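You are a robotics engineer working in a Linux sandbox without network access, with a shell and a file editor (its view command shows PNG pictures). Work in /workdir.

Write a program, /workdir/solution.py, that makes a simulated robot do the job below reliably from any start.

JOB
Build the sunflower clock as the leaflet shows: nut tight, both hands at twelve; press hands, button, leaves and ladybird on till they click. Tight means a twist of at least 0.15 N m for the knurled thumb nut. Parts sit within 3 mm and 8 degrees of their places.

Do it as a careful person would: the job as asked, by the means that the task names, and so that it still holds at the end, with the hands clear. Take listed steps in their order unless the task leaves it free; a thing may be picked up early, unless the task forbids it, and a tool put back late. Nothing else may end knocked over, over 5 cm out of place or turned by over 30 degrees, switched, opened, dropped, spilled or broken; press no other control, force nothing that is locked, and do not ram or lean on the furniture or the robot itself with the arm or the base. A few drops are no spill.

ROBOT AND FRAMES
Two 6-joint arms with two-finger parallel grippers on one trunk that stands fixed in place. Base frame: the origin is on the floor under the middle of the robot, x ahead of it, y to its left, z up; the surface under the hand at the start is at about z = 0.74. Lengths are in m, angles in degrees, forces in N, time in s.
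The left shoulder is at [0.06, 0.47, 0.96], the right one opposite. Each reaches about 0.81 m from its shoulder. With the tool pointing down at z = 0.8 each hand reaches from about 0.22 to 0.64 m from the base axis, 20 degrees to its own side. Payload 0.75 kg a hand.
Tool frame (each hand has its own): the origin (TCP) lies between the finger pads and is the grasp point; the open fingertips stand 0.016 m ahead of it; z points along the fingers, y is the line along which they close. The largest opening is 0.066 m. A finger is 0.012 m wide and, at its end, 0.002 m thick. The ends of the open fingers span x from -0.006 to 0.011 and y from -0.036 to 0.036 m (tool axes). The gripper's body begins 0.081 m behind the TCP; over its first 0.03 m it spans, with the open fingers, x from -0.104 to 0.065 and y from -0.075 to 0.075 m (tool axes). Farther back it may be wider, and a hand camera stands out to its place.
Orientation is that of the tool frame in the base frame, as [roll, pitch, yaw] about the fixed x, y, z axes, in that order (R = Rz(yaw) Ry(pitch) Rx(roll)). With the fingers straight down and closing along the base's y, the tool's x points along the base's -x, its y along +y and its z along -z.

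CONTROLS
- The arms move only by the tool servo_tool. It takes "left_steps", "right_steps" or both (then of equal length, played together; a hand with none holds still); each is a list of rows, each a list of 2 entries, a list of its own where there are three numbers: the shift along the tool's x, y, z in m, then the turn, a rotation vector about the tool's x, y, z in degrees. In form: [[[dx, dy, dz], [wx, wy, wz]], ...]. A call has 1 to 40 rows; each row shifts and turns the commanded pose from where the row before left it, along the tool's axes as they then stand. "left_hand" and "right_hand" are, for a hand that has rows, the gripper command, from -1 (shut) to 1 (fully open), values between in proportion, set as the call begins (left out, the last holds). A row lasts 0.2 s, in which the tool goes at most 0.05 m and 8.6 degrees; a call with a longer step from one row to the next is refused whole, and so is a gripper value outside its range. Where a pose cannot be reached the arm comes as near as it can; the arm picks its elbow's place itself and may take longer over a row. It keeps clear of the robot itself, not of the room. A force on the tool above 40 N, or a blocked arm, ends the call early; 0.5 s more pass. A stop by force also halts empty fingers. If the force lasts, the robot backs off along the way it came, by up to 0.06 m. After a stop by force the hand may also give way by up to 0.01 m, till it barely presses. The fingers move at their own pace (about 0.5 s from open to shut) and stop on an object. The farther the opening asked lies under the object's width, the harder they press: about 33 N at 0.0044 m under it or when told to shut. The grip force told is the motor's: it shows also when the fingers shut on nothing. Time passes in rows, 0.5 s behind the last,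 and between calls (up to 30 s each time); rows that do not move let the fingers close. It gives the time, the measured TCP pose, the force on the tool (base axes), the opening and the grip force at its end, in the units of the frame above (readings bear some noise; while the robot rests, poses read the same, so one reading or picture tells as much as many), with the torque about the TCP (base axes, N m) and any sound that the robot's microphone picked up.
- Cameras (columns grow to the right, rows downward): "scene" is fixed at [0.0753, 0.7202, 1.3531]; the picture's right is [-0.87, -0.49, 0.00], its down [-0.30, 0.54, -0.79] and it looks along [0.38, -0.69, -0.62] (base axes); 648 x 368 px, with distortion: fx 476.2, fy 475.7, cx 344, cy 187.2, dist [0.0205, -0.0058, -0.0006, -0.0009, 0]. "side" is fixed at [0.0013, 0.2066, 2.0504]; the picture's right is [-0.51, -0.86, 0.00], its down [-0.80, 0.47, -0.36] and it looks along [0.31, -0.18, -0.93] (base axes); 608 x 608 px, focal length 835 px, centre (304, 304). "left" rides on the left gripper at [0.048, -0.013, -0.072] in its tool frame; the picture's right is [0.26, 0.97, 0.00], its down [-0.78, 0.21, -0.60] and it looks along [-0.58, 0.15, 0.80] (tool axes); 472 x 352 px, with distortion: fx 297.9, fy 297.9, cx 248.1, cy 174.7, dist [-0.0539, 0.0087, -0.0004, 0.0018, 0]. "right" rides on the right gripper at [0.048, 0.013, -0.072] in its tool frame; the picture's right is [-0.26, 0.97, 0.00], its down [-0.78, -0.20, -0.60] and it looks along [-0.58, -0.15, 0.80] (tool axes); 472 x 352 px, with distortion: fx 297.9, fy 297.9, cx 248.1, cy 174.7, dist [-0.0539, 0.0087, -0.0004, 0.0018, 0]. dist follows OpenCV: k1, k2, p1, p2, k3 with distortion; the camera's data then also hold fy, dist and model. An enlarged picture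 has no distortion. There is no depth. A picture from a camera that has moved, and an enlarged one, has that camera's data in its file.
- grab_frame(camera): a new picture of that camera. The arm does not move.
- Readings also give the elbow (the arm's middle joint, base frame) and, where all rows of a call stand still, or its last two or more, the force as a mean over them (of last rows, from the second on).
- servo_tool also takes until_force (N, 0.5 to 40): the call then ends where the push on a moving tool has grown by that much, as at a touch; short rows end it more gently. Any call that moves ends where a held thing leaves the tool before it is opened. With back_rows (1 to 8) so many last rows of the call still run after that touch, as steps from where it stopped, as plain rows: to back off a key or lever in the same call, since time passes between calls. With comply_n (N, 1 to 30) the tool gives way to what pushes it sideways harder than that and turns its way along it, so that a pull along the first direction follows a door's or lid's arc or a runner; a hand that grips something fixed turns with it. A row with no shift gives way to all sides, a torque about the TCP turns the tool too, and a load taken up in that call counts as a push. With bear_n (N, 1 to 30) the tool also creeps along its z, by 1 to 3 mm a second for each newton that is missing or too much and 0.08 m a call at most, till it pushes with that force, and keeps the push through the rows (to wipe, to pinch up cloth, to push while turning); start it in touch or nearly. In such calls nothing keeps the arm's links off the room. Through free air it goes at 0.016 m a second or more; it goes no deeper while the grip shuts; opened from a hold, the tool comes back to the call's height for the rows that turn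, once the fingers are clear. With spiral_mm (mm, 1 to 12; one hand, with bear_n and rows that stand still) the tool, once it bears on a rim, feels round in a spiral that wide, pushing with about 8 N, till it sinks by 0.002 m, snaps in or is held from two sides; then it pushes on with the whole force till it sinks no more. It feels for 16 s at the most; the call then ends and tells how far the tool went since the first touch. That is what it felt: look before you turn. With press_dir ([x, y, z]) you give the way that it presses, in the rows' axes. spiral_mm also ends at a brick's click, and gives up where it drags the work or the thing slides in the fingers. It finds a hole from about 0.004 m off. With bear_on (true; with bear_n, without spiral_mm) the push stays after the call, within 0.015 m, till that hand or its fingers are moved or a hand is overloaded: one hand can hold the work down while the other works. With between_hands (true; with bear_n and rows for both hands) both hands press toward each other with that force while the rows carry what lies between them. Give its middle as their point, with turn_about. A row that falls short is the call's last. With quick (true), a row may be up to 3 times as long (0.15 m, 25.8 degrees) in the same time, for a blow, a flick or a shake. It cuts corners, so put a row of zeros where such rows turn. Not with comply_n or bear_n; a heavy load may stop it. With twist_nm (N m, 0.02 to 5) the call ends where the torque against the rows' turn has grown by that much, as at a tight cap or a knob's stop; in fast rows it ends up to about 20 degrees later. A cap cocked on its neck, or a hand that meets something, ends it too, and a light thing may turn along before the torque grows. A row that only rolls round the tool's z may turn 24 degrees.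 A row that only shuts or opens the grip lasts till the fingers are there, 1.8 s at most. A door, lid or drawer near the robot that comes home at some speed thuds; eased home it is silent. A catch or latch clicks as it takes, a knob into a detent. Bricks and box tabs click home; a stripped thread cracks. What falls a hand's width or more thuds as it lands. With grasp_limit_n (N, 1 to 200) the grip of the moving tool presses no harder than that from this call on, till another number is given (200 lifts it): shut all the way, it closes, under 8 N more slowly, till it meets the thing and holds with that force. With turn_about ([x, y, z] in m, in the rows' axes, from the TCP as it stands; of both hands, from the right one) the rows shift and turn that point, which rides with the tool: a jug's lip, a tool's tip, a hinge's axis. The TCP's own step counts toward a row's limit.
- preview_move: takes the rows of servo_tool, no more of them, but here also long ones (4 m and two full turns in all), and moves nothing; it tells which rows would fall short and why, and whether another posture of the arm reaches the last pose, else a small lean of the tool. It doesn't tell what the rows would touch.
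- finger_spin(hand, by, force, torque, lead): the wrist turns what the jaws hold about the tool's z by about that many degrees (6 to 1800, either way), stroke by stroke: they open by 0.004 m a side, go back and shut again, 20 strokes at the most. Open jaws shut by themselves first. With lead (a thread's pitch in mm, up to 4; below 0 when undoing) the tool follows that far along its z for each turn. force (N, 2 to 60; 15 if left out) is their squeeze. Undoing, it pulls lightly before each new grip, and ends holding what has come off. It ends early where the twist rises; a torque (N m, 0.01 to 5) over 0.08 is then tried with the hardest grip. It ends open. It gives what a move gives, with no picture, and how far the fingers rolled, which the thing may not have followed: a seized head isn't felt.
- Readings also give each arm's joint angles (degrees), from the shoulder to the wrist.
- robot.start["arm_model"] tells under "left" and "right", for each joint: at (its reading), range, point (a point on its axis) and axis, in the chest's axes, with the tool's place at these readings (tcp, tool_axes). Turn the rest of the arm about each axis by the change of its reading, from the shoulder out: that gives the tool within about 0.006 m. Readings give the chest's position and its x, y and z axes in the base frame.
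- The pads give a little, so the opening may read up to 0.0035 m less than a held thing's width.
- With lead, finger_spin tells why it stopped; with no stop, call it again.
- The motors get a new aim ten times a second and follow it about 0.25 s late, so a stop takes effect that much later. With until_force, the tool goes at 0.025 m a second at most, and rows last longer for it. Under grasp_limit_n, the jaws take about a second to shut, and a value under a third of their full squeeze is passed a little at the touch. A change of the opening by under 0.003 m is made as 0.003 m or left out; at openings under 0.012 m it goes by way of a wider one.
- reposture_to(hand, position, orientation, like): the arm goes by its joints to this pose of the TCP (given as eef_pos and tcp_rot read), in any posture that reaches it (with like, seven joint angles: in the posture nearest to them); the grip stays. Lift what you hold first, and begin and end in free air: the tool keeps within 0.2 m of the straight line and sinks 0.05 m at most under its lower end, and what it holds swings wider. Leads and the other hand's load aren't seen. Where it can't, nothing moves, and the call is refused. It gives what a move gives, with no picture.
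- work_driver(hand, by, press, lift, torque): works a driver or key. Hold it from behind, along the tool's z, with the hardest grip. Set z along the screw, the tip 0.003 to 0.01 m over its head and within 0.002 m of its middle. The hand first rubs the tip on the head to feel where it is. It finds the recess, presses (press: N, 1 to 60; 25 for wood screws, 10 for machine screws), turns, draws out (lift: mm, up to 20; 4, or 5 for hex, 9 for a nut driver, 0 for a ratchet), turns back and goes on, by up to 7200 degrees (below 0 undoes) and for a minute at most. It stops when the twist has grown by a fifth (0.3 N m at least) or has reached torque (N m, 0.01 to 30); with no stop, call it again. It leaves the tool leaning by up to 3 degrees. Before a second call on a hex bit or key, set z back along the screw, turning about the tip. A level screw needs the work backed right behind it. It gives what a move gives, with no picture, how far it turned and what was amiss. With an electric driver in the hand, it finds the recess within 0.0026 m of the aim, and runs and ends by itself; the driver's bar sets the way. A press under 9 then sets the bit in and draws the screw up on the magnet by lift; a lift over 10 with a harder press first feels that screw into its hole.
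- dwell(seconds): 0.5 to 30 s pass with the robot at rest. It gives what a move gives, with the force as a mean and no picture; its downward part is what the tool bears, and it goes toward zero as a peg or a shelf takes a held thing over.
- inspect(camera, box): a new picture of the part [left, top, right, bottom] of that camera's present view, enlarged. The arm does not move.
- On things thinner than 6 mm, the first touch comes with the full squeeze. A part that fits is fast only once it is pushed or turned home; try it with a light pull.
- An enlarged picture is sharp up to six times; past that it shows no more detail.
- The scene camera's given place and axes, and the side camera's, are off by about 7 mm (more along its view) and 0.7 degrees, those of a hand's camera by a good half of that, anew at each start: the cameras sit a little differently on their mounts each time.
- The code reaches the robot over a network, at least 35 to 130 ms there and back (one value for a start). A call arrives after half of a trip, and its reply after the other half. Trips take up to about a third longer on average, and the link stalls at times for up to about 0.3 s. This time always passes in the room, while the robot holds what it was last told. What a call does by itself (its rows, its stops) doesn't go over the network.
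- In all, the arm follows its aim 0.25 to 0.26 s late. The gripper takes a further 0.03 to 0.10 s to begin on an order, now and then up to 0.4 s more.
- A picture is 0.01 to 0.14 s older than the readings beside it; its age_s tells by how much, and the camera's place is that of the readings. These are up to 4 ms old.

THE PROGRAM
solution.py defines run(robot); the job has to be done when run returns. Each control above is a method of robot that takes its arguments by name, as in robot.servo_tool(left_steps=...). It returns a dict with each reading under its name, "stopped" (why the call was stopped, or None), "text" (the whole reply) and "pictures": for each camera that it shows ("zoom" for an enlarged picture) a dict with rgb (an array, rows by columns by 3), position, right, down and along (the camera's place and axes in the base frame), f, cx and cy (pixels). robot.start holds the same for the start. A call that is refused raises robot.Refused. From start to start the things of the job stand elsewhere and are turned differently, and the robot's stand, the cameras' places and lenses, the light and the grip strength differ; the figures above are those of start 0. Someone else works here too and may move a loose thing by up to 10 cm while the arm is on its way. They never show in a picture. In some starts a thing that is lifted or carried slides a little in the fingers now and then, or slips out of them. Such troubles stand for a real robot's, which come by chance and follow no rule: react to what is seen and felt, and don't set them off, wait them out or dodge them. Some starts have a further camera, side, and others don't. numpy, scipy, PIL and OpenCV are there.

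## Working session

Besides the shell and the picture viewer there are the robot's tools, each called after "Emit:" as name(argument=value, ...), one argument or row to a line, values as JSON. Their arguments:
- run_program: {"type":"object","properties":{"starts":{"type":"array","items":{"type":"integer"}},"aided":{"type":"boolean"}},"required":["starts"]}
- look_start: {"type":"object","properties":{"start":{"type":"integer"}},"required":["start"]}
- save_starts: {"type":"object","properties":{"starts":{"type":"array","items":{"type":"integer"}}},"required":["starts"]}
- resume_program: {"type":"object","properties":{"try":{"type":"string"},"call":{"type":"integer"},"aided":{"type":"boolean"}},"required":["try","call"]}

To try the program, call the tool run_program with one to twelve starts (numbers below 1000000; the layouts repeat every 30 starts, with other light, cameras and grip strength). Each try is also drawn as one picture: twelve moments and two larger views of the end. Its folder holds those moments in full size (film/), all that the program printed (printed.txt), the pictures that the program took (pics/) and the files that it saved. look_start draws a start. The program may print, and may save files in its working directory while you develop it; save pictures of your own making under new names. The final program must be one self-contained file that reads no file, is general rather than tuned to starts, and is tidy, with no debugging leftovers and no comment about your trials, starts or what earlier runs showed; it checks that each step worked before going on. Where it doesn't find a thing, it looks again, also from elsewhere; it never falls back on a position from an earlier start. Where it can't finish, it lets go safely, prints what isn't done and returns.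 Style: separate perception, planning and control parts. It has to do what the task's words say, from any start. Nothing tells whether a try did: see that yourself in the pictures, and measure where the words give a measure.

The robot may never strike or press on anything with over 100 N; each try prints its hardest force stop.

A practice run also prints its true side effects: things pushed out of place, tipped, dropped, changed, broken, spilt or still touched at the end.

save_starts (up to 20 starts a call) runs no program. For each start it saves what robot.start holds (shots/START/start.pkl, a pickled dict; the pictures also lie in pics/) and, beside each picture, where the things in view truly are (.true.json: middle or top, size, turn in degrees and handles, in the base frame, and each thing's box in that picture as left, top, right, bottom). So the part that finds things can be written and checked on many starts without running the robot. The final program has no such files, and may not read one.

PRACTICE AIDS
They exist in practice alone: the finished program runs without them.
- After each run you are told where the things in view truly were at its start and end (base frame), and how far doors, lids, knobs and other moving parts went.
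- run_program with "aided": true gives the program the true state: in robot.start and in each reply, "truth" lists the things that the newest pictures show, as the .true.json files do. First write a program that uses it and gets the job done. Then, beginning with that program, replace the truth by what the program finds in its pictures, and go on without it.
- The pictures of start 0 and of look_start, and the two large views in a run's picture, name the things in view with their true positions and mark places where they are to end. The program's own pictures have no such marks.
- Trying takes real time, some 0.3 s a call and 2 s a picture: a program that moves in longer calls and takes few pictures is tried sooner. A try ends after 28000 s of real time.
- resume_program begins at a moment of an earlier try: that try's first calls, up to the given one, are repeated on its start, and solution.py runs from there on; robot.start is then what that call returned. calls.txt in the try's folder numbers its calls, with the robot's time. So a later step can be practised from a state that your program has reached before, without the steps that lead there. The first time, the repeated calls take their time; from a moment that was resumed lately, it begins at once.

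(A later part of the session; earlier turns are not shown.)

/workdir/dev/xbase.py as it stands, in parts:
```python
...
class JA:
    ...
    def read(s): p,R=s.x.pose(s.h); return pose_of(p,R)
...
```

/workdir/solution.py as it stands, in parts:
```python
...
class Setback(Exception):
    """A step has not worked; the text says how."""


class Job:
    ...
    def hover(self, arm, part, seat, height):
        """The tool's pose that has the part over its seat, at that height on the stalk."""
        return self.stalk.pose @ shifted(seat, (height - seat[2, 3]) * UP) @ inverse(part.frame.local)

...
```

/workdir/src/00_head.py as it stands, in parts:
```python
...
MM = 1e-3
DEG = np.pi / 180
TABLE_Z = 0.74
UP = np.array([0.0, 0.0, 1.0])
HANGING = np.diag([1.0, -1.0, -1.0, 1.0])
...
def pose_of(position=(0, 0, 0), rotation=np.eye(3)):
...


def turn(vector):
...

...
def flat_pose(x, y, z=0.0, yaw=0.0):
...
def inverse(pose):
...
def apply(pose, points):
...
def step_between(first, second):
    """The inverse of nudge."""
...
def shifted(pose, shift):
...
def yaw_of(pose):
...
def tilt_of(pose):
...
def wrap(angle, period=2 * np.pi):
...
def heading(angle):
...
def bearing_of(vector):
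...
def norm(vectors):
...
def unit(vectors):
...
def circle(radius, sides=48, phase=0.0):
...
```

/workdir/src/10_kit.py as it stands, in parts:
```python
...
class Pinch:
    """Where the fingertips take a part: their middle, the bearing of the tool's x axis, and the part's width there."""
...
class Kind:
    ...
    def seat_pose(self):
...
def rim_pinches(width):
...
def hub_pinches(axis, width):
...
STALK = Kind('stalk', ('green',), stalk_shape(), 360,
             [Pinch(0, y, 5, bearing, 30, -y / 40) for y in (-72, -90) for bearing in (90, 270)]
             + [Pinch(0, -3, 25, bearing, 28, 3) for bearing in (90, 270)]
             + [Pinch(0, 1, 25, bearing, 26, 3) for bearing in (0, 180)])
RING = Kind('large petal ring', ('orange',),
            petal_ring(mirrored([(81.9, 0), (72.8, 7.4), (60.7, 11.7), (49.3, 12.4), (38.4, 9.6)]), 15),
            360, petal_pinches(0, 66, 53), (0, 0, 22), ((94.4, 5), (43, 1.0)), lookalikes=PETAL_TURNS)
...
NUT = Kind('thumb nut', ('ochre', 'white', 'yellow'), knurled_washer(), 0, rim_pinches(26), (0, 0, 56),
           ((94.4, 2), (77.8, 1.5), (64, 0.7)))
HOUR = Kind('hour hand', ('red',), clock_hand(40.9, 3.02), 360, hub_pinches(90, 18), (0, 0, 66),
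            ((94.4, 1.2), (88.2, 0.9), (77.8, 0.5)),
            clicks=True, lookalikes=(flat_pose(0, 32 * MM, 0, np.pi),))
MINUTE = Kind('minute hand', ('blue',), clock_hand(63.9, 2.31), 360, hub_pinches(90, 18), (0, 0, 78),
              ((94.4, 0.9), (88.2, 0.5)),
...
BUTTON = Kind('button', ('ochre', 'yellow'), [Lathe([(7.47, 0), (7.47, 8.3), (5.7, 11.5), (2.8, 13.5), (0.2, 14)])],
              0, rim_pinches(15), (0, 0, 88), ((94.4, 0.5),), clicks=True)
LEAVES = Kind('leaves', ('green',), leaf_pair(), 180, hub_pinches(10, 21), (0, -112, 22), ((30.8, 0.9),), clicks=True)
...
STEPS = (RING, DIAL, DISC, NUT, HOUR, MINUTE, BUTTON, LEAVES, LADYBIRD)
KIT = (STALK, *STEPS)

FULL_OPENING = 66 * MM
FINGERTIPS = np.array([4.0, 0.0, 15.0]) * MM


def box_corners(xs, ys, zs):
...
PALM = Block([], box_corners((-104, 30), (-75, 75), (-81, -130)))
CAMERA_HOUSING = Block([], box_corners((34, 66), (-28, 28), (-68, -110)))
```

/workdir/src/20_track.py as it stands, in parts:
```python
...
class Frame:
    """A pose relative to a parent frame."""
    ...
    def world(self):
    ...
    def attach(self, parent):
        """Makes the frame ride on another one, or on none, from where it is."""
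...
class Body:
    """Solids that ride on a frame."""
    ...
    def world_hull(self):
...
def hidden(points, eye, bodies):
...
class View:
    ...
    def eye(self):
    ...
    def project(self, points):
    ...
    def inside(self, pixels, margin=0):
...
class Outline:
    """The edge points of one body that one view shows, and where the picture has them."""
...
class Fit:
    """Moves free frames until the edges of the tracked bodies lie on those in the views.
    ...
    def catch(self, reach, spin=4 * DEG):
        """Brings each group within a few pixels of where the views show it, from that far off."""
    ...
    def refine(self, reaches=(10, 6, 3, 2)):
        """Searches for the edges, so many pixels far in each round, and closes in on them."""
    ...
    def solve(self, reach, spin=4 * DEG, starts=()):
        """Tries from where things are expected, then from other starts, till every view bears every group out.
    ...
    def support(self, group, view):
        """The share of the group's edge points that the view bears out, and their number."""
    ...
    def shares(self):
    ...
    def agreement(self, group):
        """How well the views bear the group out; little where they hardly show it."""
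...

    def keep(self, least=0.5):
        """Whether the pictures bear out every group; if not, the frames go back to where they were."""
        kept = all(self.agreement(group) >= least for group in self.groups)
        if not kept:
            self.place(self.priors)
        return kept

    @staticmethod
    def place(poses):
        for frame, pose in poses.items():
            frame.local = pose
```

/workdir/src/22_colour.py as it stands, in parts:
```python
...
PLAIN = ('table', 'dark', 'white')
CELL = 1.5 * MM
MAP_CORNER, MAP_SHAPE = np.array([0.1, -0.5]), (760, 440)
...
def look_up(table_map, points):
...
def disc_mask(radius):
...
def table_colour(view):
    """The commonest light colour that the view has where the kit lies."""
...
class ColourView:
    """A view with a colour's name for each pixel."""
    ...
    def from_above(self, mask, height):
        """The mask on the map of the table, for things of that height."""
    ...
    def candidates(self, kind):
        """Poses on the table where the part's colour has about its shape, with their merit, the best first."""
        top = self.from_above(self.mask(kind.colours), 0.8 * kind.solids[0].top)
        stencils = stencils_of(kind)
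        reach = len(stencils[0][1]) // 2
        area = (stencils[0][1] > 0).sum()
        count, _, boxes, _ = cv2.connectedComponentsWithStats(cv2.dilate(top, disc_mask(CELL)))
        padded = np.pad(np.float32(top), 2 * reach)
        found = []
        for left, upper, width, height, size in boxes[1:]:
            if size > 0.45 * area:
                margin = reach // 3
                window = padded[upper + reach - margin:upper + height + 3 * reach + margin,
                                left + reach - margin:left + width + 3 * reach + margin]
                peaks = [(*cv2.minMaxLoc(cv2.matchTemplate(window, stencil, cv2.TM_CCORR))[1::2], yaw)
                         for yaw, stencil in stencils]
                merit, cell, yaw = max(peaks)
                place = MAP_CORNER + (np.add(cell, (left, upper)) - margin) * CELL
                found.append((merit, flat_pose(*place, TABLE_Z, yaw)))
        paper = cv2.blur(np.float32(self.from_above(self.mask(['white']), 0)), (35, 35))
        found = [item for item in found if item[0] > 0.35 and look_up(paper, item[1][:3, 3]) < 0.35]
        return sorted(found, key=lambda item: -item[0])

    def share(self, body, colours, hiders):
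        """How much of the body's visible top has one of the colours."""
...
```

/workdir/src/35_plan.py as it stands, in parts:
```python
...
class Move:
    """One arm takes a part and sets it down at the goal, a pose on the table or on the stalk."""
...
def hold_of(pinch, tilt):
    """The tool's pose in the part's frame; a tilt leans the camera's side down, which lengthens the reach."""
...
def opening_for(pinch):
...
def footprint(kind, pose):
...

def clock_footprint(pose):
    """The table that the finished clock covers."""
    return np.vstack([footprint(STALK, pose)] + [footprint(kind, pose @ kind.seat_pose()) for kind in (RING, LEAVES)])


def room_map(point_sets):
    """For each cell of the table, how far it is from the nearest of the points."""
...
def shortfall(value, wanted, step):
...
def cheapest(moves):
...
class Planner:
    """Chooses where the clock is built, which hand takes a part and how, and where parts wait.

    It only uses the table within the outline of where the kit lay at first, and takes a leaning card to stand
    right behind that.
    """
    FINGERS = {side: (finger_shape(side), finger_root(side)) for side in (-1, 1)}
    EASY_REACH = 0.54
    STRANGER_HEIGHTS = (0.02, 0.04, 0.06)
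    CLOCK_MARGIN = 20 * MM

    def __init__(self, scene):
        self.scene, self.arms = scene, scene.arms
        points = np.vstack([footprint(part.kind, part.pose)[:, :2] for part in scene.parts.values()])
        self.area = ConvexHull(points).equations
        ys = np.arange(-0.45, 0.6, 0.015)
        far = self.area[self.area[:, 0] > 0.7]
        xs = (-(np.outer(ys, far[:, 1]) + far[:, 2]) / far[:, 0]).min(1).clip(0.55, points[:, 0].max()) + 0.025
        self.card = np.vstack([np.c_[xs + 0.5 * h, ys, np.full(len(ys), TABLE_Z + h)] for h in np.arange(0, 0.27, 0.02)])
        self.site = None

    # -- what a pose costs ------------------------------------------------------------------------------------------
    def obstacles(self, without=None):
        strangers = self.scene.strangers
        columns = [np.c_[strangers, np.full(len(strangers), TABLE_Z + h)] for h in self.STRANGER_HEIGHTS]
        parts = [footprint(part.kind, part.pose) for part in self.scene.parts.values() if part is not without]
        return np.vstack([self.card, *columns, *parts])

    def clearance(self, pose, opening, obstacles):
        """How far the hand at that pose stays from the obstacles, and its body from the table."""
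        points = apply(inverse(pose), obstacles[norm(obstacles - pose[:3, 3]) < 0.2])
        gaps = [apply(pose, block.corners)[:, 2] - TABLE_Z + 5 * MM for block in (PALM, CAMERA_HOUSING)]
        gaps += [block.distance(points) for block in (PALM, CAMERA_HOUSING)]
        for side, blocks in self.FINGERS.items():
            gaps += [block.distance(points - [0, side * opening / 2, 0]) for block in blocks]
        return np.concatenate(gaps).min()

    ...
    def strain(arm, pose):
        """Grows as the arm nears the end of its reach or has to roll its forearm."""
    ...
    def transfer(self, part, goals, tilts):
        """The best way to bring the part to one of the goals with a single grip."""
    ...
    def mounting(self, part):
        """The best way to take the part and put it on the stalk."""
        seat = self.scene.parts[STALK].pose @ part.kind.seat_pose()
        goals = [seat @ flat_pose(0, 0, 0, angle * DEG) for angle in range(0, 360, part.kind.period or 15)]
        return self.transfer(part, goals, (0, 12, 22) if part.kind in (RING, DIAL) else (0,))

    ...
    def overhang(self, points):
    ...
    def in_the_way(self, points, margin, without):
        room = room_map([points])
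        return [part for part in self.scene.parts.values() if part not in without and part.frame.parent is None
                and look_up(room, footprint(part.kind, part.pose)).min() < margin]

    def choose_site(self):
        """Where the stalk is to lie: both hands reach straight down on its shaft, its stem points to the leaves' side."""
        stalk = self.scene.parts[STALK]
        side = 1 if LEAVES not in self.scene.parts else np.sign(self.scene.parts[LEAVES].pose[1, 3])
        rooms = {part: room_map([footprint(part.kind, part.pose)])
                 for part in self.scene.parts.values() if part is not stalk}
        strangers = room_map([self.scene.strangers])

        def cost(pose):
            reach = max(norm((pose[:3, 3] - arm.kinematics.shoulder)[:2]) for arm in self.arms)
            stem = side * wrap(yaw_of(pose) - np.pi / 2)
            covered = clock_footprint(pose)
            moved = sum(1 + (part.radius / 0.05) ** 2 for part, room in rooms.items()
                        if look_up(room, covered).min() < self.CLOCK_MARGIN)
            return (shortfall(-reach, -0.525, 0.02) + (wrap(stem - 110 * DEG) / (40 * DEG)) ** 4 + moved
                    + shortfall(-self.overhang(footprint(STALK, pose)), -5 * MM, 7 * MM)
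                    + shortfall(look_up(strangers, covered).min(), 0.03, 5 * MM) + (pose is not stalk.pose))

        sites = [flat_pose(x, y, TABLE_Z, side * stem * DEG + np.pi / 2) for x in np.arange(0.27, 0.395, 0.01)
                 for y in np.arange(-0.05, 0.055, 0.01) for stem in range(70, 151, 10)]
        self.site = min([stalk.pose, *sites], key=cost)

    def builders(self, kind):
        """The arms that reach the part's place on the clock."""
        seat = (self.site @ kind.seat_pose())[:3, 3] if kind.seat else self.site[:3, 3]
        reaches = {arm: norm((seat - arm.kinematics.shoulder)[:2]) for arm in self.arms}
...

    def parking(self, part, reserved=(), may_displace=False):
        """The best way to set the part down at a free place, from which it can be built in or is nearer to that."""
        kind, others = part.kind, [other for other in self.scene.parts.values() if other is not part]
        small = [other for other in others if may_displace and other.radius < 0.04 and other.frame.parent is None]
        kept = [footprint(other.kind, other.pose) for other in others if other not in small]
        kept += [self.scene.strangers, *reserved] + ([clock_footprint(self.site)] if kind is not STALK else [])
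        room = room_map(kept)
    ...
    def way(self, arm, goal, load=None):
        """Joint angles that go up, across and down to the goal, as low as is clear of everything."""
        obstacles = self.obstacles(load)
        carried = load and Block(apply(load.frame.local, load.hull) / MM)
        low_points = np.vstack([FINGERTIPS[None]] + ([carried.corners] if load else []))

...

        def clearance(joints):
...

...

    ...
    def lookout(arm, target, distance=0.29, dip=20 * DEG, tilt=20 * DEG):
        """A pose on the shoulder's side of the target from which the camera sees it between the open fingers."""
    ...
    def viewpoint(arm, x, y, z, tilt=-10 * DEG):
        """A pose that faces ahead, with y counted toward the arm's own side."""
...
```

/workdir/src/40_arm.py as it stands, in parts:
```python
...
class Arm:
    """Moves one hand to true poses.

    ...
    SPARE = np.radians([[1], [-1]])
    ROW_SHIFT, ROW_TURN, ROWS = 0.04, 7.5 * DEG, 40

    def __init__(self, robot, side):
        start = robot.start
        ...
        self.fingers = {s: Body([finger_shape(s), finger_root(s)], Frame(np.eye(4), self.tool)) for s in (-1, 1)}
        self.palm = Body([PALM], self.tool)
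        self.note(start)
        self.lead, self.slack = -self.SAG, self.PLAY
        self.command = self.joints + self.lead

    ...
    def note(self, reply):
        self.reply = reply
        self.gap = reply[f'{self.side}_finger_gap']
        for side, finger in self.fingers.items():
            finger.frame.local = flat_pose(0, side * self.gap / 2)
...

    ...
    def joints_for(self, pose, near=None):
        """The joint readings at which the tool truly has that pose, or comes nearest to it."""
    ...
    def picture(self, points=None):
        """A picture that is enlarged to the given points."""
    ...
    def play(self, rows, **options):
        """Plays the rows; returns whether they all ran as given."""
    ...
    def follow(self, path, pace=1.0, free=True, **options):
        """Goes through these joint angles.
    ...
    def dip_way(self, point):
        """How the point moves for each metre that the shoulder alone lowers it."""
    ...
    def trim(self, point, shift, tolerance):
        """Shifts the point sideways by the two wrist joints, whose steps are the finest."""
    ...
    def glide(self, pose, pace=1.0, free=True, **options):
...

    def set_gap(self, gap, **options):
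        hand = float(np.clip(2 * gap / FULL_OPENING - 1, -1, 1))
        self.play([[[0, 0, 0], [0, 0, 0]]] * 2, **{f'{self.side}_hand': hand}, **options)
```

```bash
cd /workdir; mkdir -p old; cp -r src old/src_a; 
python3 - <<'E'
import re
p='/workdir/src/10_kit.py'; s=open(p).read()
s=s.replace("hub_pinches(90, 18), (0, 0, 66)","hub_pinches(90, 18), (0, 0, 69)").replace("hub_pinches(90, 18), (0, 0, 78)","hub_pinches(90, 18), (0, 0, 79.5)").replace("rim_pinches(15), (0, 0, 88)","rim_pinches(15), (0, 0, 89)")
s=s.replace("""KIT = (STALK, *STEPS)
""","""KIT = (STALK, *STEPS)
CLOCK = replace(STALK, colours=('green', 'orange', 'yellow', 'brown', 'ochre', 'red', 'blue'),
                solids=STALK.solids + RING.solids)
STEM_END = Pinch(0, -150, 6, 270, 30)
""")
open(p,'w').write(s)
p='/workdir/src/20_track.py'; s=open(p).read()
s=s.replace("""        kept = all(self.agreement(group) >= least for group in self.groups)
""","""        kept = (all(self.agreement(group) >= least for group in self.groups)
                and all(share >= 0.6 * least for share in self.shares()))
""")
open(p,'w').write(s)
E
cat > src/25_scene.py <<'E'


# =============================================================================
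# Perception: what is where
# =============================================================================

class Part(Body):
    """A part of the kit. Its frame rides on nothing while it lies loose, else on a hand or on the stalk."""
    NOWHERE = pose_of((0, 0, -1))

    def __init__(self, kind):
        super().__init__(kind.solids, Frame(self.NOWHERE))
        self.kind = kind
        self.certainty = 0.0
        self.clicked = False

    @property
    def pose(self):
        return self.frame.world()

    @property
    def loose(self):
        return self.frame.parent is None

    def forget(self):
        self.frame.local, self.frame.parent, self.certainty = self.NOWHERE, None, 0.0

    def lay_flat(self):
        self.frame.local, self.frame.parent = flat_pose(*self.pose[:2, 3], TABLE_Z, yaw_of(self.pose)), None


def surroundings(parts, margin):
    hull = np.vstack([part.world_hull() for part in parts])
    return np.vstack([hull + margin * heading(angle) for angle in np.arange(4) * np.pi / 2])


FIXED = 1e-3


def lying(shift, turn_by):
    """The slack of a thing that lies flat."""
    return [shift, shift, FIXED, FIXED, FIXED, turn_by]


def free(shift, turn_by):
    return [shift] * 3 + [turn_by] * 3


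class Scene:
    """The parts and the other things on the table, as the hands' cameras show them."""

    def __init__(self, arms):
        self.arms = arms
        self.parts = {kind: Part(kind) for kind in KIT}
        self.stalk = self.parts[STALK]
        self.table_colours = {}
        self.strangers = np.zeros((0, 2))

    def known(self):
        return [part for part in self.parts.values() if part.certainty]

    def hiders(self):
        return [*self.known(), *(body for arm in self.arms for body in arm.bodies)]

    def riding(self, frame):
        return [part for part in self.parts.values() if part.frame.parent is frame]

    def group(self, part):
        """The part and what is on it."""
        return [part, *self.riding(part.frame)]

    def colour_view(self, arm, view):
        if arm not in self.table_colours:
            self.table_colours[arm] = table_colour(view)
        return ColourView(view, self.table_colours[arm])

    def calibrate(self, arm, slack):
        """Finds how the camera sits on the hand from where it sees the fingers."""
        fingers = list(arm.fingers.values())
        view = arm.picture()
        fit = Fit([view], [fingers], self.hiders(), {arm.camera: free(slack, 0.1 * slack)})
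        if slack > 1:
            fit.catch(0.012, 0).refine((20, 12, 8))
        return fit.refine((5, 3, 2)).keep(0.75)

    # -- finding things -----------------------------------------------------------------------------------------------

    def spot(self, arm):
        """Looks for the loose parts in what the hand's camera shows now, and keeps the likeliest place of each."""
        colours = self.colour_view(arm, arm.picture())
        for part in sorted(self.parts.values(), key=lambda part: -part.radius):
            if not part.loose or part.certainty > 0.85:
                continue
            look = CLOCK if len(self.group(part)) > 1 else part.kind
            for pose in colours.candidates(look)[:3]:
                if part.certainty <= 0.85 and not self.taken(pose[:3, 3], part):
                    self.examine(arm, part, pose, look.colours)
        colours.view.frame = Frame(arm.camera.world())
        return colours

    def taken(self, point, asker):
        """Whether a surely known part covers that point of the table."""
        return any(norm(apply(part.pose, part.kind.skin)[:, :2] - point[:2]).min() < 6 * MM for part in self.known()
                   if part.certainty > 0.75 and part is not self.stalk and part not in self.group(asker))

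    def examine(self, arm, part, pose, colours):
        """Takes the part to lie near that pose, if an enlarged picture bears that out better than its last place."""
        before, group = {part.frame: part.frame.local}, self.group(part)
        part.frame.local = pose
        view = arm.picture(surroundings(group, 0.015))
        before[arm.tool] = arm.pose
        hiders = [*{*self.hiders(), *group}]
        slack = {part.frame: lying(10, 10), arm.tool: [1, 1, 2, 2, 2, FIXED] if part.radius > 0.05 else free(0.3, 0.2)}
        Fit([view], [group], hiders, slack).catch(0.012 * min(len(group), 2)).refine((14, 10, 6, 4))
        trials, found = [], part.pose
        for other in (np.eye(4), *part.kind.lookalikes):
            part.frame.local = found @ other
            fit = Fit([view], [group], hiders, {part.frame: lying(3, 3)}).refine((6, 3))
            trials.append((fit.agreement(group), part.pose))
        part.frame.local = max(trials, key=lambda trial: trial[0])[1]
        fit = Fit([view], [group], hiders, slack).refine((4, 2))
        shown = fit.support(group, view)[1] / max(sum(len(Outline(view, body, group).points) for body in group), 1)
        colour = self.colour_view(arm, view).share(part, colours, hiders)
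        certainty = fit.agreement(group) * min(1, 0.3 + shown) * min(1, 0.4 + colour)
        if certainty > max(part.certainty, 0.5):
            part.certainty = certainty
        else:
            fit.place(before)

    def map_strangers(self, views):
        """Notes where coloured things stand that are no part of the kit."""
        vivid, bare = np.zeros(MAP_SHAPE, bool), np.zeros(MAP_SHAPE, bool)
        for colours in views:
            mask = 1 - colours.mask(PLAIN)
            _, blobs = cv2.connectedComponents(mask)
            pixels = colours.view.project(np.vstack([apply(p.pose, p.kind.skin) for p in self.known()]))
            columns, rows = np.round(pixels[colours.view.inside(pixels)]).astype(int).T
            mask[np.isin(blobs, blobs[rows, columns])] = 0
            vivid |= cv2.morphologyEx(colours.from_above(mask, 0), cv2.MORPH_OPEN, disc_mask(5 * MM)) > 0
            bare |= cv2.erode(colours.from_above(colours.mask(['table']), 0), disc_mask(8 * MM)) > 0
        self.strangers = MAP_CORNER + np.argwhere((vivid & ~bare)[::3, ::3])[:, ::-1] * 3 * CELL

    # -- measuring things that are about where they are expected ------------------------------------------------------

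    def sight(self, arm, part, doubt):
        """Measures a resting part, which may be that far off, and the hand's pose with it."""
        group, far = self.group(part), doubt / (10 * MM)
        view = arm.picture(surroundings(group, doubt + 5 * MM))
        slack = {part.frame: lying(doubt / MM, 3), arm.tool: [1, 1, 1 + 3 * far, 0.5 + far, 0.5 + far, 0.3]}
        return Fit([view], [group], self.hiders(), slack).solve(doubt, 8 * DEG).keep()

    def sight_held(self, arm, part, doubt):
        """Measures how a part sits in the hand."""
        group = self.group(part)
        view = arm.picture(surroundings(group, doubt + 3 * MM))
        slack = {part.frame: free(doubt / MM, 1.5 * doubt / MM)}
        return Fit([view], [group], self.hiders(), slack).solve(doubt, 8 * DEG).keep()

    def sight_clock(self, arm, doubt):
        """Measures where a hand that has come from afar is, from the whole clock."""
        clock = self.group(self.stalk)
        view = arm.picture(surroundings(clock, doubt))
        slack = {arm.tool: free(doubt / MM / 3, 1), self.stalk.frame: lying(1, 1)}
        return Fit([view], [clock], self.hiders(), slack).solve(doubt).keep(0.45)

    def watch(self, builder, observer, part, slack):
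        """Measures a part against the clock, from the hand that handles it and from the side.

        Returns the hands whose pictures bear the result out.
        """
        if self.stalk.loose:
            self.stalk.lay_flat()
        clock = self.group(self.stalk)
        post = self.stalk.pose @ part.kind.seat_pose()
        around = apply(post, np.c_[circle(0.032, 8), np.zeros(8)])
        near = [point + offset for point in (post[:3, 3], part.pose[:3, 3]) for offset in (-0.015 * UP, 0.02 * UP)]
        views = {builder: builder.picture(np.vstack([around, around - 0.02 * UP, surroundings([part], 3 * MM)])),
                 observer: observer.picture(np.vstack([around, near]))}
        slacks = {built.frame: free(0.1, 0.1) for built in clock[1:]}
        slacks.update({self.stalk.frame: [1, 1, FIXED, 0.2, 0.2, 0.5], part.frame: slack,
                       builder.tool: free(1, 0.5), observer.tool: free(0.5, 0.1)})
        groups = [[part], [built for built in clock if built is not part]]
        for arms in ((builder, observer), (builder,), (observer,)):
            if Fit([views[arm] for arm in arms], groups, self.hiders(), slacks).solve(5 * MM).keep(0.45):
                return arms
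        return ()
E
python3 - <<'E'
p='/workdir/src/22_colour.py'; s=open(p).read()
s=s.replace('''"""Poses on the table where the part's colour has about its shape, with their merit, the best first."""''','''"""Poses on the table where the part's colour has about its shape, the best first."""''')
s=s.replace("""        found = [item for item in found if item[0] > 0.35 and look_up(paper, item[1][:3, 3]) < 0.35]
        return sorted(found, key=lambda item: -item[0])
""","""        return [pose for merit, pose in sorted(found, key=lambda item: -item[0])
                if merit > 0.35 and look_up(paper, pose[:3, 3]) < 0.35]
""")
open(p,'w').write(s)

p='/workdir/src/35_plan.py'; s=open(p).read()
s=s.replace("""    def __init__(self, scene):
        self.scene, self.arms = scene, scene.arms
        points = np.vstack([footprint(part.kind, part.pose)[:, :2] for part in scene.parts.values()])
""","""    DECK_FRONT, DECK_TOP = 0.165, 0.88

    def __init__(self, scene):
        self.scene, self.arms = scene, scene.arms
        points = np.vstack([footprint(part.kind, part.pose)[:, :2] for part in scene.known()])
""").replace("    CLOCK_MARGIN = 20 * MM\n\n    DECK","    CLOCK_MARGIN = 20 * MM\n    DECK")
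s=s.replace("""        parts = [footprint(part.kind, part.pose) for part in self.scene.parts.values() if part is not without]
""","""        left_out = self.scene.group(without) if without else []
        parts = [footprint(part.kind, part.pose) for part in self.scene.known() if part not in left_out]
""")
s=s.replace('''        """How far the hand at that pose stays from the obstacles, and its body from the table."""
''','''        """How far the hand at that pose stays from the obstacles, and its body from the table and the robot's deck."""
''')
s=s.replace("""        gaps += [block.distance(points) for block in (PALM, CAMERA_HOUSING)]
""","""        gaps += [block.distance(points) for block in (PALM, CAMERA_HOUSING)]
        corners = np.vstack([apply(pose, PALM.corners), pose[:3, 3] - [0.045, 0, 0]])
        gaps.append(np.maximum(corners[:, 0] - self.DECK_FRONT, corners[:, 2] - self.DECK_TOP))
""")
s=s.replace("seat = self.scene.parts[STALK].pose @ part.kind.seat_pose()","seat = self.scene.stalk.pose @ part.kind.seat_pose()")
s=s.replace("""        return [part for part in self.scene.parts.values() if part not in without and part.frame.parent is None
""","""        return [part for part in self.scene.known() if part not in without and part.loose
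""")
a=s.index("    def choose_site(self):"); b=s.index("    def builders(self, kind):")
s=s[:a]+'''    def awkwardness(self, pose):
        """Small where both hands reach straight down on the stalk's shaft and its stem points to the leaves' side."""
        reach = max(norm((pose[:3, 3] - arm.kinematics.shoulder)[:2]) for arm in self.arms)
        stem = self.stem_side * wrap(yaw_of(pose) - np.pi / 2)
        return shortfall(-reach, -0.525, 0.02) + (wrap(stem - 105 * DEG) / (30 * DEG)) ** 4

    def stalk_is_handy(self):
        return self.awkwardness(self.scene.stalk.pose) < 4

    def choose_site(self):
        """Where the stalk is to lie: handy, and with few parts in the way."""
        stalk = self.scene.stalk
        rooms = {part: room_map([footprint(part.kind, part.pose)])
                 for part in self.scene.known() if part.loose and part is not stalk}
        strangers = room_map([self.scene.strangers])

        def cost(pose):
            covered = clock_footprint(pose)
            moved = sum(1 + (part.radius / 0.05) ** 2 for part, room in rooms.items()
                        if look_up(room, covered).min() < self.CLOCK_MARGIN)
            return (self.awkwardness(pose) + moved + shortfall(-self.overhang(footprint(STALK, pose)), -5 * MM, 7 * MM)
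                    + shortfall(look_up(strangers, covered).min(), 0.03, 5 * MM))

        sites = [flat_pose(x, y, TABLE_Z, self.stem_side * stem * DEG + np.pi / 2) for x in np.arange(0.28, 0.395, 0.01)
                 for y in np.arange(-0.05, 0.055, 0.01) for stem in range(70, 141, 10)]
        self.site = min((site for site in sites if self.awkwardness(site) < 2), key=cost)

'''+s[b:]
s=s.replace("""        self.site = None
""","""        self.stem_side = 1 if scene.parts[LEAVES].pose[1, 3] >= 0 else -1
        self.site = scene.stalk.pose
""")
s=s.replace("""        kind, others = part.kind, [other for other in self.scene.parts.values() if other is not part]
        small = [other for other in others if may_displace and other.radius < 0.04 and other.frame.parent is None]
""","""        kind, others = part.kind, [other for other in self.scene.known() if other not in self.scene.group(part)]
        small = [other for other in others if may_displace and other.radius < 0.04 and other.loose]
""")
s=s.replace("""        obstacles = self.obstacles(load)
""","""        obstacles = np.vstack([self.obstacles(load), *(bulk(other.pose) for other in self.arms if other is not arm)])
""")
a=s.index("    @staticmethod\n    def lookout"); b=s.index("    @staticmethod\n    def viewpoint")
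s=s[:a]+'''    def lookout(self, arm, target, busy):
        """A pose from which the camera sees the target from the side, clear of the other hand at its busy poses."""
        obstacles = np.vstack([self.obstacles(), *map(bulk, busy)])
        hiders = [body for body in self.scene.hiders() if body not in arm.bodies]
        probes = target + np.c_[circle(0.012, 8), np.zeros(8)]
        options = []
        for swing, distance, dip in itertools.product(range(-45, 46, 15), (0.29, 0.32, 0.35), (20, 28)):
            toward = heading(bearing_of(arm.kinematics.shoulder - target) + swing * DEG)
            rotation = turn(UP * bearing_of(toward)) @ turn((0, 20 * DEG, 0)) @ HANGING[:3, :3]
            camera = target + distance * (np.cos(dip * DEG) * toward + np.sin(dip * DEG) * UP)
            pose = pose_of(camera - rotation @ (arm.camera.local[:3, 3] * [1, 0, 1]), rotation)
            cramped = shortfall(self.clearance(pose, FULL_OPENING, obstacles), 30 * MM, 10 * MM)
            options.append(Move(self.strain(arm, pose) + cramped + 3 * hidden(probes, camera, hiders).mean()
                                + (swing / 45) ** 2 + (distance - 0.29) / 0.05 + (dip - 20) / 8, arm, None, None, pose))
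        return cheapest(options).goal

'''+s[b:]
s=s.replace('''def clock_footprint(pose):''','''def bulk(pose):
    """Points spread over the body and the wrist of a hand at that pose."""
    body = itertools.product(np.linspace(-104, 66, 6), np.linspace(-75, 75, 5), (-81, -130))
    return apply(pose, np.array([*body, *box_corners((-40, 40), (-40, 40), (-40, -170, -210))]) * MM)


def clock_footprint(pose):''')
open(p,'w').write(s)

p='/workdir/src/40_arm.py'; s=open(p).read()
s=s.replace("""        self.palm = Body([PALM], self.tool)
        self.note(start)
""","""        self.bodies = [Body([PALM], self.tool), *self.fingers.values()]
        self.clicks = 0
        self.note(start)
""")
s=s.replace("""        self.reply = reply
""","""        self.reply = reply
        self.clicks += any('snap' in line or 'click' in line for line in reply['text'].splitlines() if 'heard' in line)
""")
s=s.replace('''    def set_gap(self, gap, **options):
        hand = float(np.clip(2 * gap / FULL_OPENING - 1, -1, 1))
        self.play([[[0, 0, 0], [0, 0, 0]]] * 2, **{f'{self.side}_hand': hand}, **options)
''','''    def roll_to(self, angle, pace=1.0, **options):
        """Turns the hand about its own axis, to that reading of the last joint."""
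        return self.play(self.rows([np.r_[self.command[:5], angle]], pace), **options)

    def press(self, force):
        """Presses straight down with that force, and lets up again."""
        lower = self.joints_for(shifted(self.pose, -MM * UP), self.joints)
        way = unit(step_between(self.kinematics.pose(self.joints), self.kinematics.pose(lower))[:3])
        self.play([self.STILL] * 15, bear_n=force, press_dir=way.tolist())
        self.command = self.joints + self.lead

    def set_gap(self, gap):
        self.play([self.STILL] * 2, **{f'{self.side}_hand': float(np.clip(2 * gap / FULL_OPENING - 1, -1, 1))})

    def grip(self, force=200):
        self.play([self.STILL] * 2, **{f'{self.side}_hand': -1.0}, grasp_limit_n=force)
''')
s=s.replace("""    ROW_SHIFT, ROW_TURN, ROWS = 0.04, 7.5 * DEG, 40
""","""    ROW_SHIFT, ROW_TURN, ROWS = 0.04, 7.5 * DEG, 40
    STILL = [[0, 0, 0], [0, 0, 0]]
""")
open(p,'w').write(s)
E
cat > src/50_job.py <<'E'


# =============================================================================
# Control: finding, carrying and setting down
# =============================================================================

class Setback(Exception):
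    """A step has not worked; the text says how."""


def require(condition, complaint):
    if not condition:
        raise Setback(complaint)


class Handler:
    """Finds the parts, and moves them about on the table."""
    REST = (0.30, 0.50, 1.05)
    VIEWPOINTS = ([(0.38, 0.12), (0.22, 0.10), (0.22, 0.30), (0.40, 0.28)],
                  [(0.30, 0.20), (0.42, 0.05), (0.30, 0.02), (0.20, 0.02), (0.30, 0.38)])
    SOFT_GRIP = 14

    def __init__(self, robot):
        self.arms = [Arm(robot, side) for side in ('left', 'right')]
        self.scene = Scene(self.arms)
        self.planner = None
        self.origins = {}

    def other(self, arm):
        return self.arms[arm is self.arms[0]]

    def calibrate(self, arm):
        for gap, slack in ((FULL_OPENING, 4), (25 * MM, 1)):
            arm.set_gap(gap)
            self.scene.calibrate(arm, slack)

    def survey(self):
        """Looks for all loose parts afresh, and again from elsewhere while one is in doubt."""
        scene, views = self.scene, []
        sought = [part for part in scene.parts.values() if part.loose]
        for arm in self.arms:
            self.rest(arm)
            arm.set_gap(FULL_OPENING)
        for part in sought:
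            part.forget()
        for viewpoints in self.VIEWPOINTS:
            for arm in self.arms:
                for x, y in viewpoints:
                    arm.glide(Planner.viewpoint(arm, x, y, 1.03))
                    views.append(scene.spot(arm))
                arm.glide(Planner.viewpoint(arm, *self.REST))
            if all(part.certainty > 0.7 for part in sought):
                break
        require(scene.stalk.certainty, 'the stalk is not to be seen')
        scene.map_strangers(views)
        self.planner = self.planner or Planner(scene)

    def travel(self, arm, goal, load=None):
        arm.follow(self.planner.way(arm, goal, load))
        require(not arm.reply['stopped'] and norm(arm.pose[:3, 3] - goal[:3, 3]) < 0.03, 'a move has ended early')

    def rest(self, arm):
        goal = Planner.viewpoint(arm, *self.REST)
        if self.planner is None:
            arm.glide(goal)
        elif norm(arm.pose[:3, 3] - goal[:3, 3]) > 0.05:
            self.travel(arm, goal)

    def take(self, part, move, force=None):
        """Closes the fingers on a resting part."""
        arm, name = move.arm, part.kind.name
        self.rest(self.other(arm))
        self.travel(arm, shifted(part.pose @ move.hold, 0.07 * UP))
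        arm.set_gap(opening_for(move.pinch))
        require(self.scene.sight(arm, part, 15 * MM), f'the {name} is not where it was')
        for height, doubt in ((22 * MM, 4 * MM), (4 * MM, 3 * MM)):
            arm.glide(shifted(part.pose @ move.hold, height * UP))
            require(any(self.scene.sight(arm, part, k * doubt) for k in (1, 3)), f'the {name} is lost from sight')
        for _ in range(4):
            arm.glide(part.pose @ move.hold, 0.05)
            self.scene.sight(arm, part, 2 * MM)
            error = apply(inverse(part.pose @ move.hold) @ arm.pose, FINGERTIPS) - FINGERTIPS
            if norm(error / [1.2, 1.5, 1.2]) < MM:
                break
        arm.grip(force or (self.SOFT_GRIP if move.pinch.width > 45 else 200))
        require(-6 < arm.gap / MM - move.pinch.width < 3, f'the fingers have missed the {name}')
        self.scene.sight(arm, part, 3 * MM)
        self.origins[part] = replace(move, goal=part.pose)
        part.frame.attach(arm.tool)

    def holds(self, arm, part):
        return arm.gap / MM > 0.6 * self.origins[part].pinch.width

    def check_hold(self, arm, part):
        """Measures the part in the fingers, where it may have slid."""
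        require(self.holds(arm, part), f'the {part.kind.name} has slipped out')
        require(any(self.scene.sight_held(arm, part, doubt * MM) for doubt in (2, 6)), f'the {part.kind.name} has slid')

    def pick(self, part, move):
        self.take(part, move)
        move.arm.glide(shifted(move.arm.pose, 0.03 * UP))
        self.check_hold(move.arm, part)

    def set_down(self, part, move):
        arm = move.arm
        arm.glide(shifted(move.goal @ inverse(part.frame.local), -0.004 * UP), free=False)
        arm.set_gap(opening_for(move.pinch))
        part.lay_flat()
        arm.glide(shifted(arm.pose, 0.05 * UP))

    def shift(self, part, move):
        require(move, f'there is no way to move the {part.kind.name}')
        self.pick(part, move)
        self.travel(move.arm, shifted(move.goal @ inverse(part.frame.local), 0.02 * UP), part)
        self.check_hold(move.arm, part)
        self.set_down(part, move)
        require(self.scene.sight(move.arm, part, 6 * MM), f'the {part.kind.name} does not lie where it was put')

    def relay(self, part):
        """Moves the part to a place from which it can be built in, or nearer to that."""
        move = self.planner.parking(part, may_displace=part.radius > 0.05)
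        require(move, f'there is no place for the {part.kind.name}')
        covered = footprint(part.kind, move.goal)
        for blocker in self.planner.in_the_way(covered, 8 * MM, [part]):
            self.shift(blocker, self.planner.parking(blocker, [covered]))
        self.shift(part, move)

    def make_room(self, margin):
        for blocker in self.planner.in_the_way(clock_footprint(self.planner.site), margin, [self.scene.stalk]):
            self.relay(blocker)

    def place_stalk(self):
        """Sees to it that the stalk lies where both hands can work on it, with room for the clock."""
        planner, stalk = self.planner, self.scene.stalk
        for _ in range(4):
            if planner.stalk_is_handy():
                break
            planner.choose_site()
            self.make_room(planner.CLOCK_MARGIN)
            move = planner.transfer(stalk, [planner.site], (0, 15, 25, 33))
            if move and move.cost < 14:
                self.shift(stalk, move)
            else:
                self.relay(stalk)
        require(planner.stalk_is_handy(), 'the stalk lies out of reach')
        planner.site = stalk.pose
        self.make_room(planner.CLOCK_MARGIN / 2)

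    def let_go(self, arm):
        """Frees the hand: a part that is on its post stays there, any other goes back to where it lay."""
        for part in self.scene.riding(arm.tool):
            origin = self.origins[part]
            if is_on_post(part, self.scene.stalk):
                part.frame.attach(self.scene.stalk.frame)
            elif not self.holds(arm, part):
                part.forget()
            elif norm(part.pose[:3, 3] - origin.goal[:3, 3]) < 0.01:
                part.lay_flat()
            else:
                arm.follow(self.planner.way(arm, shifted(origin.goal @ inverse(part.frame.local), 0.02 * UP), part))
                self.set_down(part, origin)
        arm.set_gap(min(arm.gap + 10 * MM, FULL_OPENING))
        arm.glide(shifted(arm.pose, UP * max(TABLE_Z + 0.14 - arm.pose[2, 3], 0)))


# =============================================================================
# Control: putting a part on its post
# =============================================================================

def is_on_post(part, stalk):
    if part is stalk:
        return False
    place = apply(inverse(stalk.pose), part.pose[:3, 3]) / MM
    gate, tolerance = part.kind.gates[0]
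    return norm(place[:2] - part.kind.seat[:2]) < 2 * tolerance + 2 and place[2] < gate - 1


class Fitting:
    """One hand brings a part to its seat on the stalk while the other looks on from the side."""
    PRESSES = (20, 26, 30)

    def __init__(self, handler, part, move):
        self.handler, self.scene, self.stalk = handler, handler.scene, handler.scene.stalk
        self.part, self.move = part, move
        self.arm, self.observer = move.arm, handler.other(move.arm)
        self.seat = inverse(self.stalk.pose) @ move.goal

    def offset(self):
        """Where the part is from its seat."""
        return step_between(self.stalk.pose @ self.seat, self.part.pose)

    def height(self):
        return self.seat[2, 3] + self.offset()[2]

    def hover(self, height):
        """The tool's pose that has the part over its seat, at that height on the stalk."""
        return self.stalk.pose @ shifted(self.seat, (height - self.seat[2, 3]) * UP) @ inverse(self.part.frame.local)

    def find_clock(self, arm):
        return any(self.scene.sight_clock(arm, doubt * MM) for doubt in (12, 30))

    def post_observer(self):
        handler, target = self.handler, apply(self.stalk.pose, self.seat[:3, 3] + 0.015 * UP)
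        self.observer.set_gap(FULL_OPENING)
        busy = [self.arm.pose, self.hover(self.seat[2, 3])]
        handler.travel(self.observer, handler.planner.lookout(self.observer, target, busy))
        self.find_clock(self.observer)

    def look(self):
        """Measures the part against the clock; a hand that has lost the clock from sight looks for it again."""
        for slack in (free(0.3, 0.5), free(2, 4)):
            witnesses = self.scene.watch(self.arm, self.observer, self.part, slack)
            if len(witnesses) == 2:
                return
            for arm in {self.arm, self.observer}.difference(witnesses):
                self.find_clock(arm)
        require(witnesses, f'the {self.part.kind.name} is lost from sight')

    def run(self):
        part, kind, arm = self.part, self.part.kind, self.arm
        if is_on_post(part, self.stalk):
            self.handler.take(part, self.move)
        else:
            self.handler.pick(part, self.move)
            self.handler.travel(arm, self.hover((kind.gates[0][0] + 18) * MM), part)
            self.handler.check_hold(arm, part)
            require(self.find_clock(arm), 'the stalk is not where it was')
        self.post_observer()
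        self.look()
        clicks = arm.clicks
        for gate, tolerance in kind.gates:
            self.pass_gate(gate * MM, tolerance * MM)
        if kind is not NUT:
            self.lower()
        for force in self.PRESSES:
            if kind.clicks and not part.clicked and arm.clicks == clicks:
                arm.press(force)
                self.look()
        part.clicked |= arm.clicks > clicks
        self.release()

    def pass_gate(self, gate, tolerance):
        """Takes the part down past a tip or a shoulder of the post."""
        for _ in range(8):
            if self.height() < gate - 1.2 * MM:
                return
            self.aim(gate, tolerance)
            self.arm.dip(self.part.pose[:3, 3], self.height() - gate + 3.5 * MM, free=False)
            self.look()
            require(self.handler.holds(self.arm, self.part), f'the {self.part.kind.name} has slipped out')
            if self.height() >= gate - 1.2 * MM:
                self.arm.dip(self.part.pose[:3, 3], -3.5 * MM, free=False)
                self.look()
        raise Setback(f'the {self.part.kind.name} does not go on')

    def aim(self, gate, tolerance):
        """Brings the hole just above the gate, to where a dip of the arm takes it through."""
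        arm = self.arm
        for _ in range(8):
            hole, above = self.part.pose[:3, 3], self.height() - gate
            way = arm.dip_way(hole)
            miss = hole + above * way - apply(self.stalk.pose, np.r_[self.seat[:2, 3], gate])
            askew = np.abs(self.offset()[3:]).max() > 2.5 * DEG
            if above < -1.2 * MM:
                return
            if not 0.8 * MM < above < 6 * MM or norm(miss) > 3 * MM or askew:
                arm.glide(shifted(self.hover(gate), -(3 if above < 12 * MM else 5) * MM * way), 0.2)
            elif norm(miss) > 0.7 * tolerance:
                arm.trim(hole, -miss, 0.5 * tolerance)
            else:
                return
            self.look()

    def lower(self):
        for height in (2 * MM, -2 * MM):
            if self.offset()[2] > height + 2 * MM:
                self.arm.glide(self.hover(self.seat[2, 3] + height), 0.3, free=False)
                self.look()

    def release(self):
        """Lets go, and measures where the part has come to rest."""
        arm, part = self.arm, self.part
        arm.set_gap((self.move.pinch.width + 8) * MM)
        part.frame.attach(self.stalk.frame)
        arm.glide(shifted(arm.pose, 0.03 * UP))
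        rest = shifted(self.seat, (NUT_TRAVEL if part.kind is NUT else 0) * UP)
        for guess in (part.frame.local, rest):
            part.frame.local = guess
            if self.scene.watch(arm, self.observer, part, free(2, 2)):
                return
        part.forget()
        raise Setback(f'the {part.kind.name} is not on its post')


def is_seated(part, stalk, above=0.0):
    """Whether the part rests on the stalk as the leaflet shows, at most that far above its seat."""
    if part.frame.parent is not stalk.frame:
        return False
    offset = step_between(part.kind.seat_pose(), part.frame.local)
    turned_by = wrap(yaw_of(part.frame.local), part.kind.period * DEG) if part.kind.period else 0
    return (norm(offset[:2]) < 2.2 * MM and offset[2] < above + 1.8 * MM and abs(turned_by) < 5 * DEG
            and tilt_of(part.frame.local) < (3.5 if part.radius > 0.025 else 7) * DEG)


# =============================================================================
# Control: running the nut down
# =============================================================================

class Tightening:
    """One hand holds the stalk by its stem, and the other turns the nut, stroke by stroke."""
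    STROKES = 24
    SWING = 135 * DEG
    RUNNING_TWIST, FINAL_TWIST = 0.08, 0.25

    def __init__(self, handler):
        self.handler, self.scene = handler, handler.scene
        self.stalk, self.nut = self.scene.stalk, self.scene.parts[NUT]
        stem = apply(self.stalk.pose, np.array([STEM_END.x, STEM_END.y, 0]) * MM)
        self.holder, self.turner = sorted(handler.arms, key=lambda arm: norm(arm.kinematics.shoulder - stem))

    def look(self):
        slack = [0.3, 0.3, 1, 0.5, 0.5, 5]
        for _ in range(2):
            if self.scene.watch(self.turner, self.holder, self.nut, slack):
                return
            for arm in self.handler.arms:
                self.scene.sight_clock(arm, 12 * MM)
        raise Setback('the thumb nut is lost from sight')

    def gap(self):
        """How far the nut is from the disc."""
        return self.nut.frame.local[2, 3] - NUT.seat[2] * MM

    def round_nut(self, yaw):
        """The tool's pose that has the nut between the fingertips and on the wrist's axis."""
        hold = hold_of(Pinch(3, 0, 3 if self.gap() < 2 * MM else 1.5, 0, 26), 0)
        return flat_pose(*self.nut.pose[:3, 3], yaw) @ hold

    def centre(self):
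        turner = self.turner
        for _ in range(5):
            self.look()
            goal = self.round_nut(yaw_of(turner.pose @ HANGING))
            if norm(step_between(goal, turner.pose)[:3] / [1.1, 1.5, 1.2]) < MM:
                return
            turner.glide(goal, 0.2)

    def stroke(self, grip, twist, pace):
        """Turns the nut as far as the wrist goes; returns whether the twist has stopped it."""
        turner = self.turner
        self.centre()
        turner.grip(grip)
        require(turner.gap > 20 * MM, 'the fingers have missed the thumb nut')
        turner.roll_to(self.SWING, pace, twist_nm=twist)
        stopped = turner.reply['stopped']
        turner.set_gap(40 * MM)
        return stopped

    def run(self):
        handler, holder, turner = self.handler, self.holder, self.turner
        handler.take(self.stalk, Move(0, holder, STEM_END, hold_of(STEM_END, 45)), handler.SOFT_GRIP)
        facing = bearing_of(turner.kinematics.shoulder - self.nut.pose[:3, 3])
        handler.travel(turner, shifted(self.round_nut(facing), 0.06 * UP))
        turner.set_gap(40 * MM)
        require(self.scene.sight_clock(turner, 12 * MM), 'the stalk is not where it was')
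        turner.glide(shifted(self.round_nut(facing), 0.015 * UP))
        for _ in range(self.STROKES):
            turner.roll_to(-self.SWING)
            if self.gap() > 0.7 * MM:
                self.stroke(handler.SOFT_GRIP, self.RUNNING_TWIST, 1.0)
            elif self.stroke(200, self.FINAL_TWIST, 0.4):
                break
            self.look()
        else:
            raise Setback('the thumb nut does not get tight')
        for arm in (turner, holder):
            handler.let_go(arm)


# =============================================================================
# Control: the job
# =============================================================================

class Job:
    SETBACKS = 10

    def __init__(self, robot):
        self.robot = robot
        self.handler = Handler(robot)
        self.scene = self.handler.scene
        self.tight = False

    def is_on(self, kind):
        part = self.scene.parts[kind]
        return is_seated(part, self.scene.stalk, NUT_TRAVEL if kind is NUT else 0) and (part.clicked or not kind.clicks)

    def undone(self):
        return [kind for kind in STEPS if not self.is_on(kind) or (kind is NUT and not self.tight)]

    def build_in(self, part):
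        handler = self.handler
        require(part.certainty, f'the {part.kind.name} is not to be seen')
        for attempt in range(4):
            move = handler.planner.mounting(part)
            if not part.loose or (move and move.cost < 7 + 2 * attempt):
                break
            handler.relay(part)
        require(move, f'the {part.kind.name} lies out of reach')
        Fitting(handler, part, move).run()
        require(self.is_on(part.kind), f'the {part.kind.name} is not home')

    def step(self, kind):
        self.handler.place_stalk()
        if self.is_on(kind):
            Tightening(self.handler).run()
            self.tight = True
        else:
            self.build_in(self.scene.parts[kind])

    def run(self):
        handler = self.handler
        for arm in handler.arms:
            handler.calibrate(arm)
        for _ in range(self.SETBACKS):
            try:
                handler.survey()
                while self.undone():
                    self.step(self.undone()[0])
                for arm in handler.arms:
                    handler.rest(arm)
                return
            except Setback as setback:
                print(f'Looking again: {setback}.')
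                for arm in handler.arms:
                    handler.let_go(arm)
        print('Not done:', ', '.join(kind.name for kind in self.undone()))


def run(robot):
    Job(robot).run()
E
sed -i 's/^STEM_END = Pinch(0, -150, 6, 270, 30)/STEM_END = Pinch(0, -150, 6, 270, 30)\nNUT_TRAVEL = 5 * MM/' src/10_kit.py; sed -n 1,200p src/40_arm.py | grep -n "free" 
```

```text
125:    def follow(self, path, pace=1.0, free=True, **options):
128:        A joint that is to move is commanded ahead by its slack; one that is not rests in the middle of it. In free
137:        if ran and free:
153:    def dip(self, point, depth, free=True):
155:        self.follow([self.joints - np.eye(6)[1] * depth / self.levers(point)[2, 1]], 0.06, free)
179:    def glide(self, pose, pace=1.0, free=True, **options):
180:        return self.follow(self.line(pose), pace, free, **options)
```

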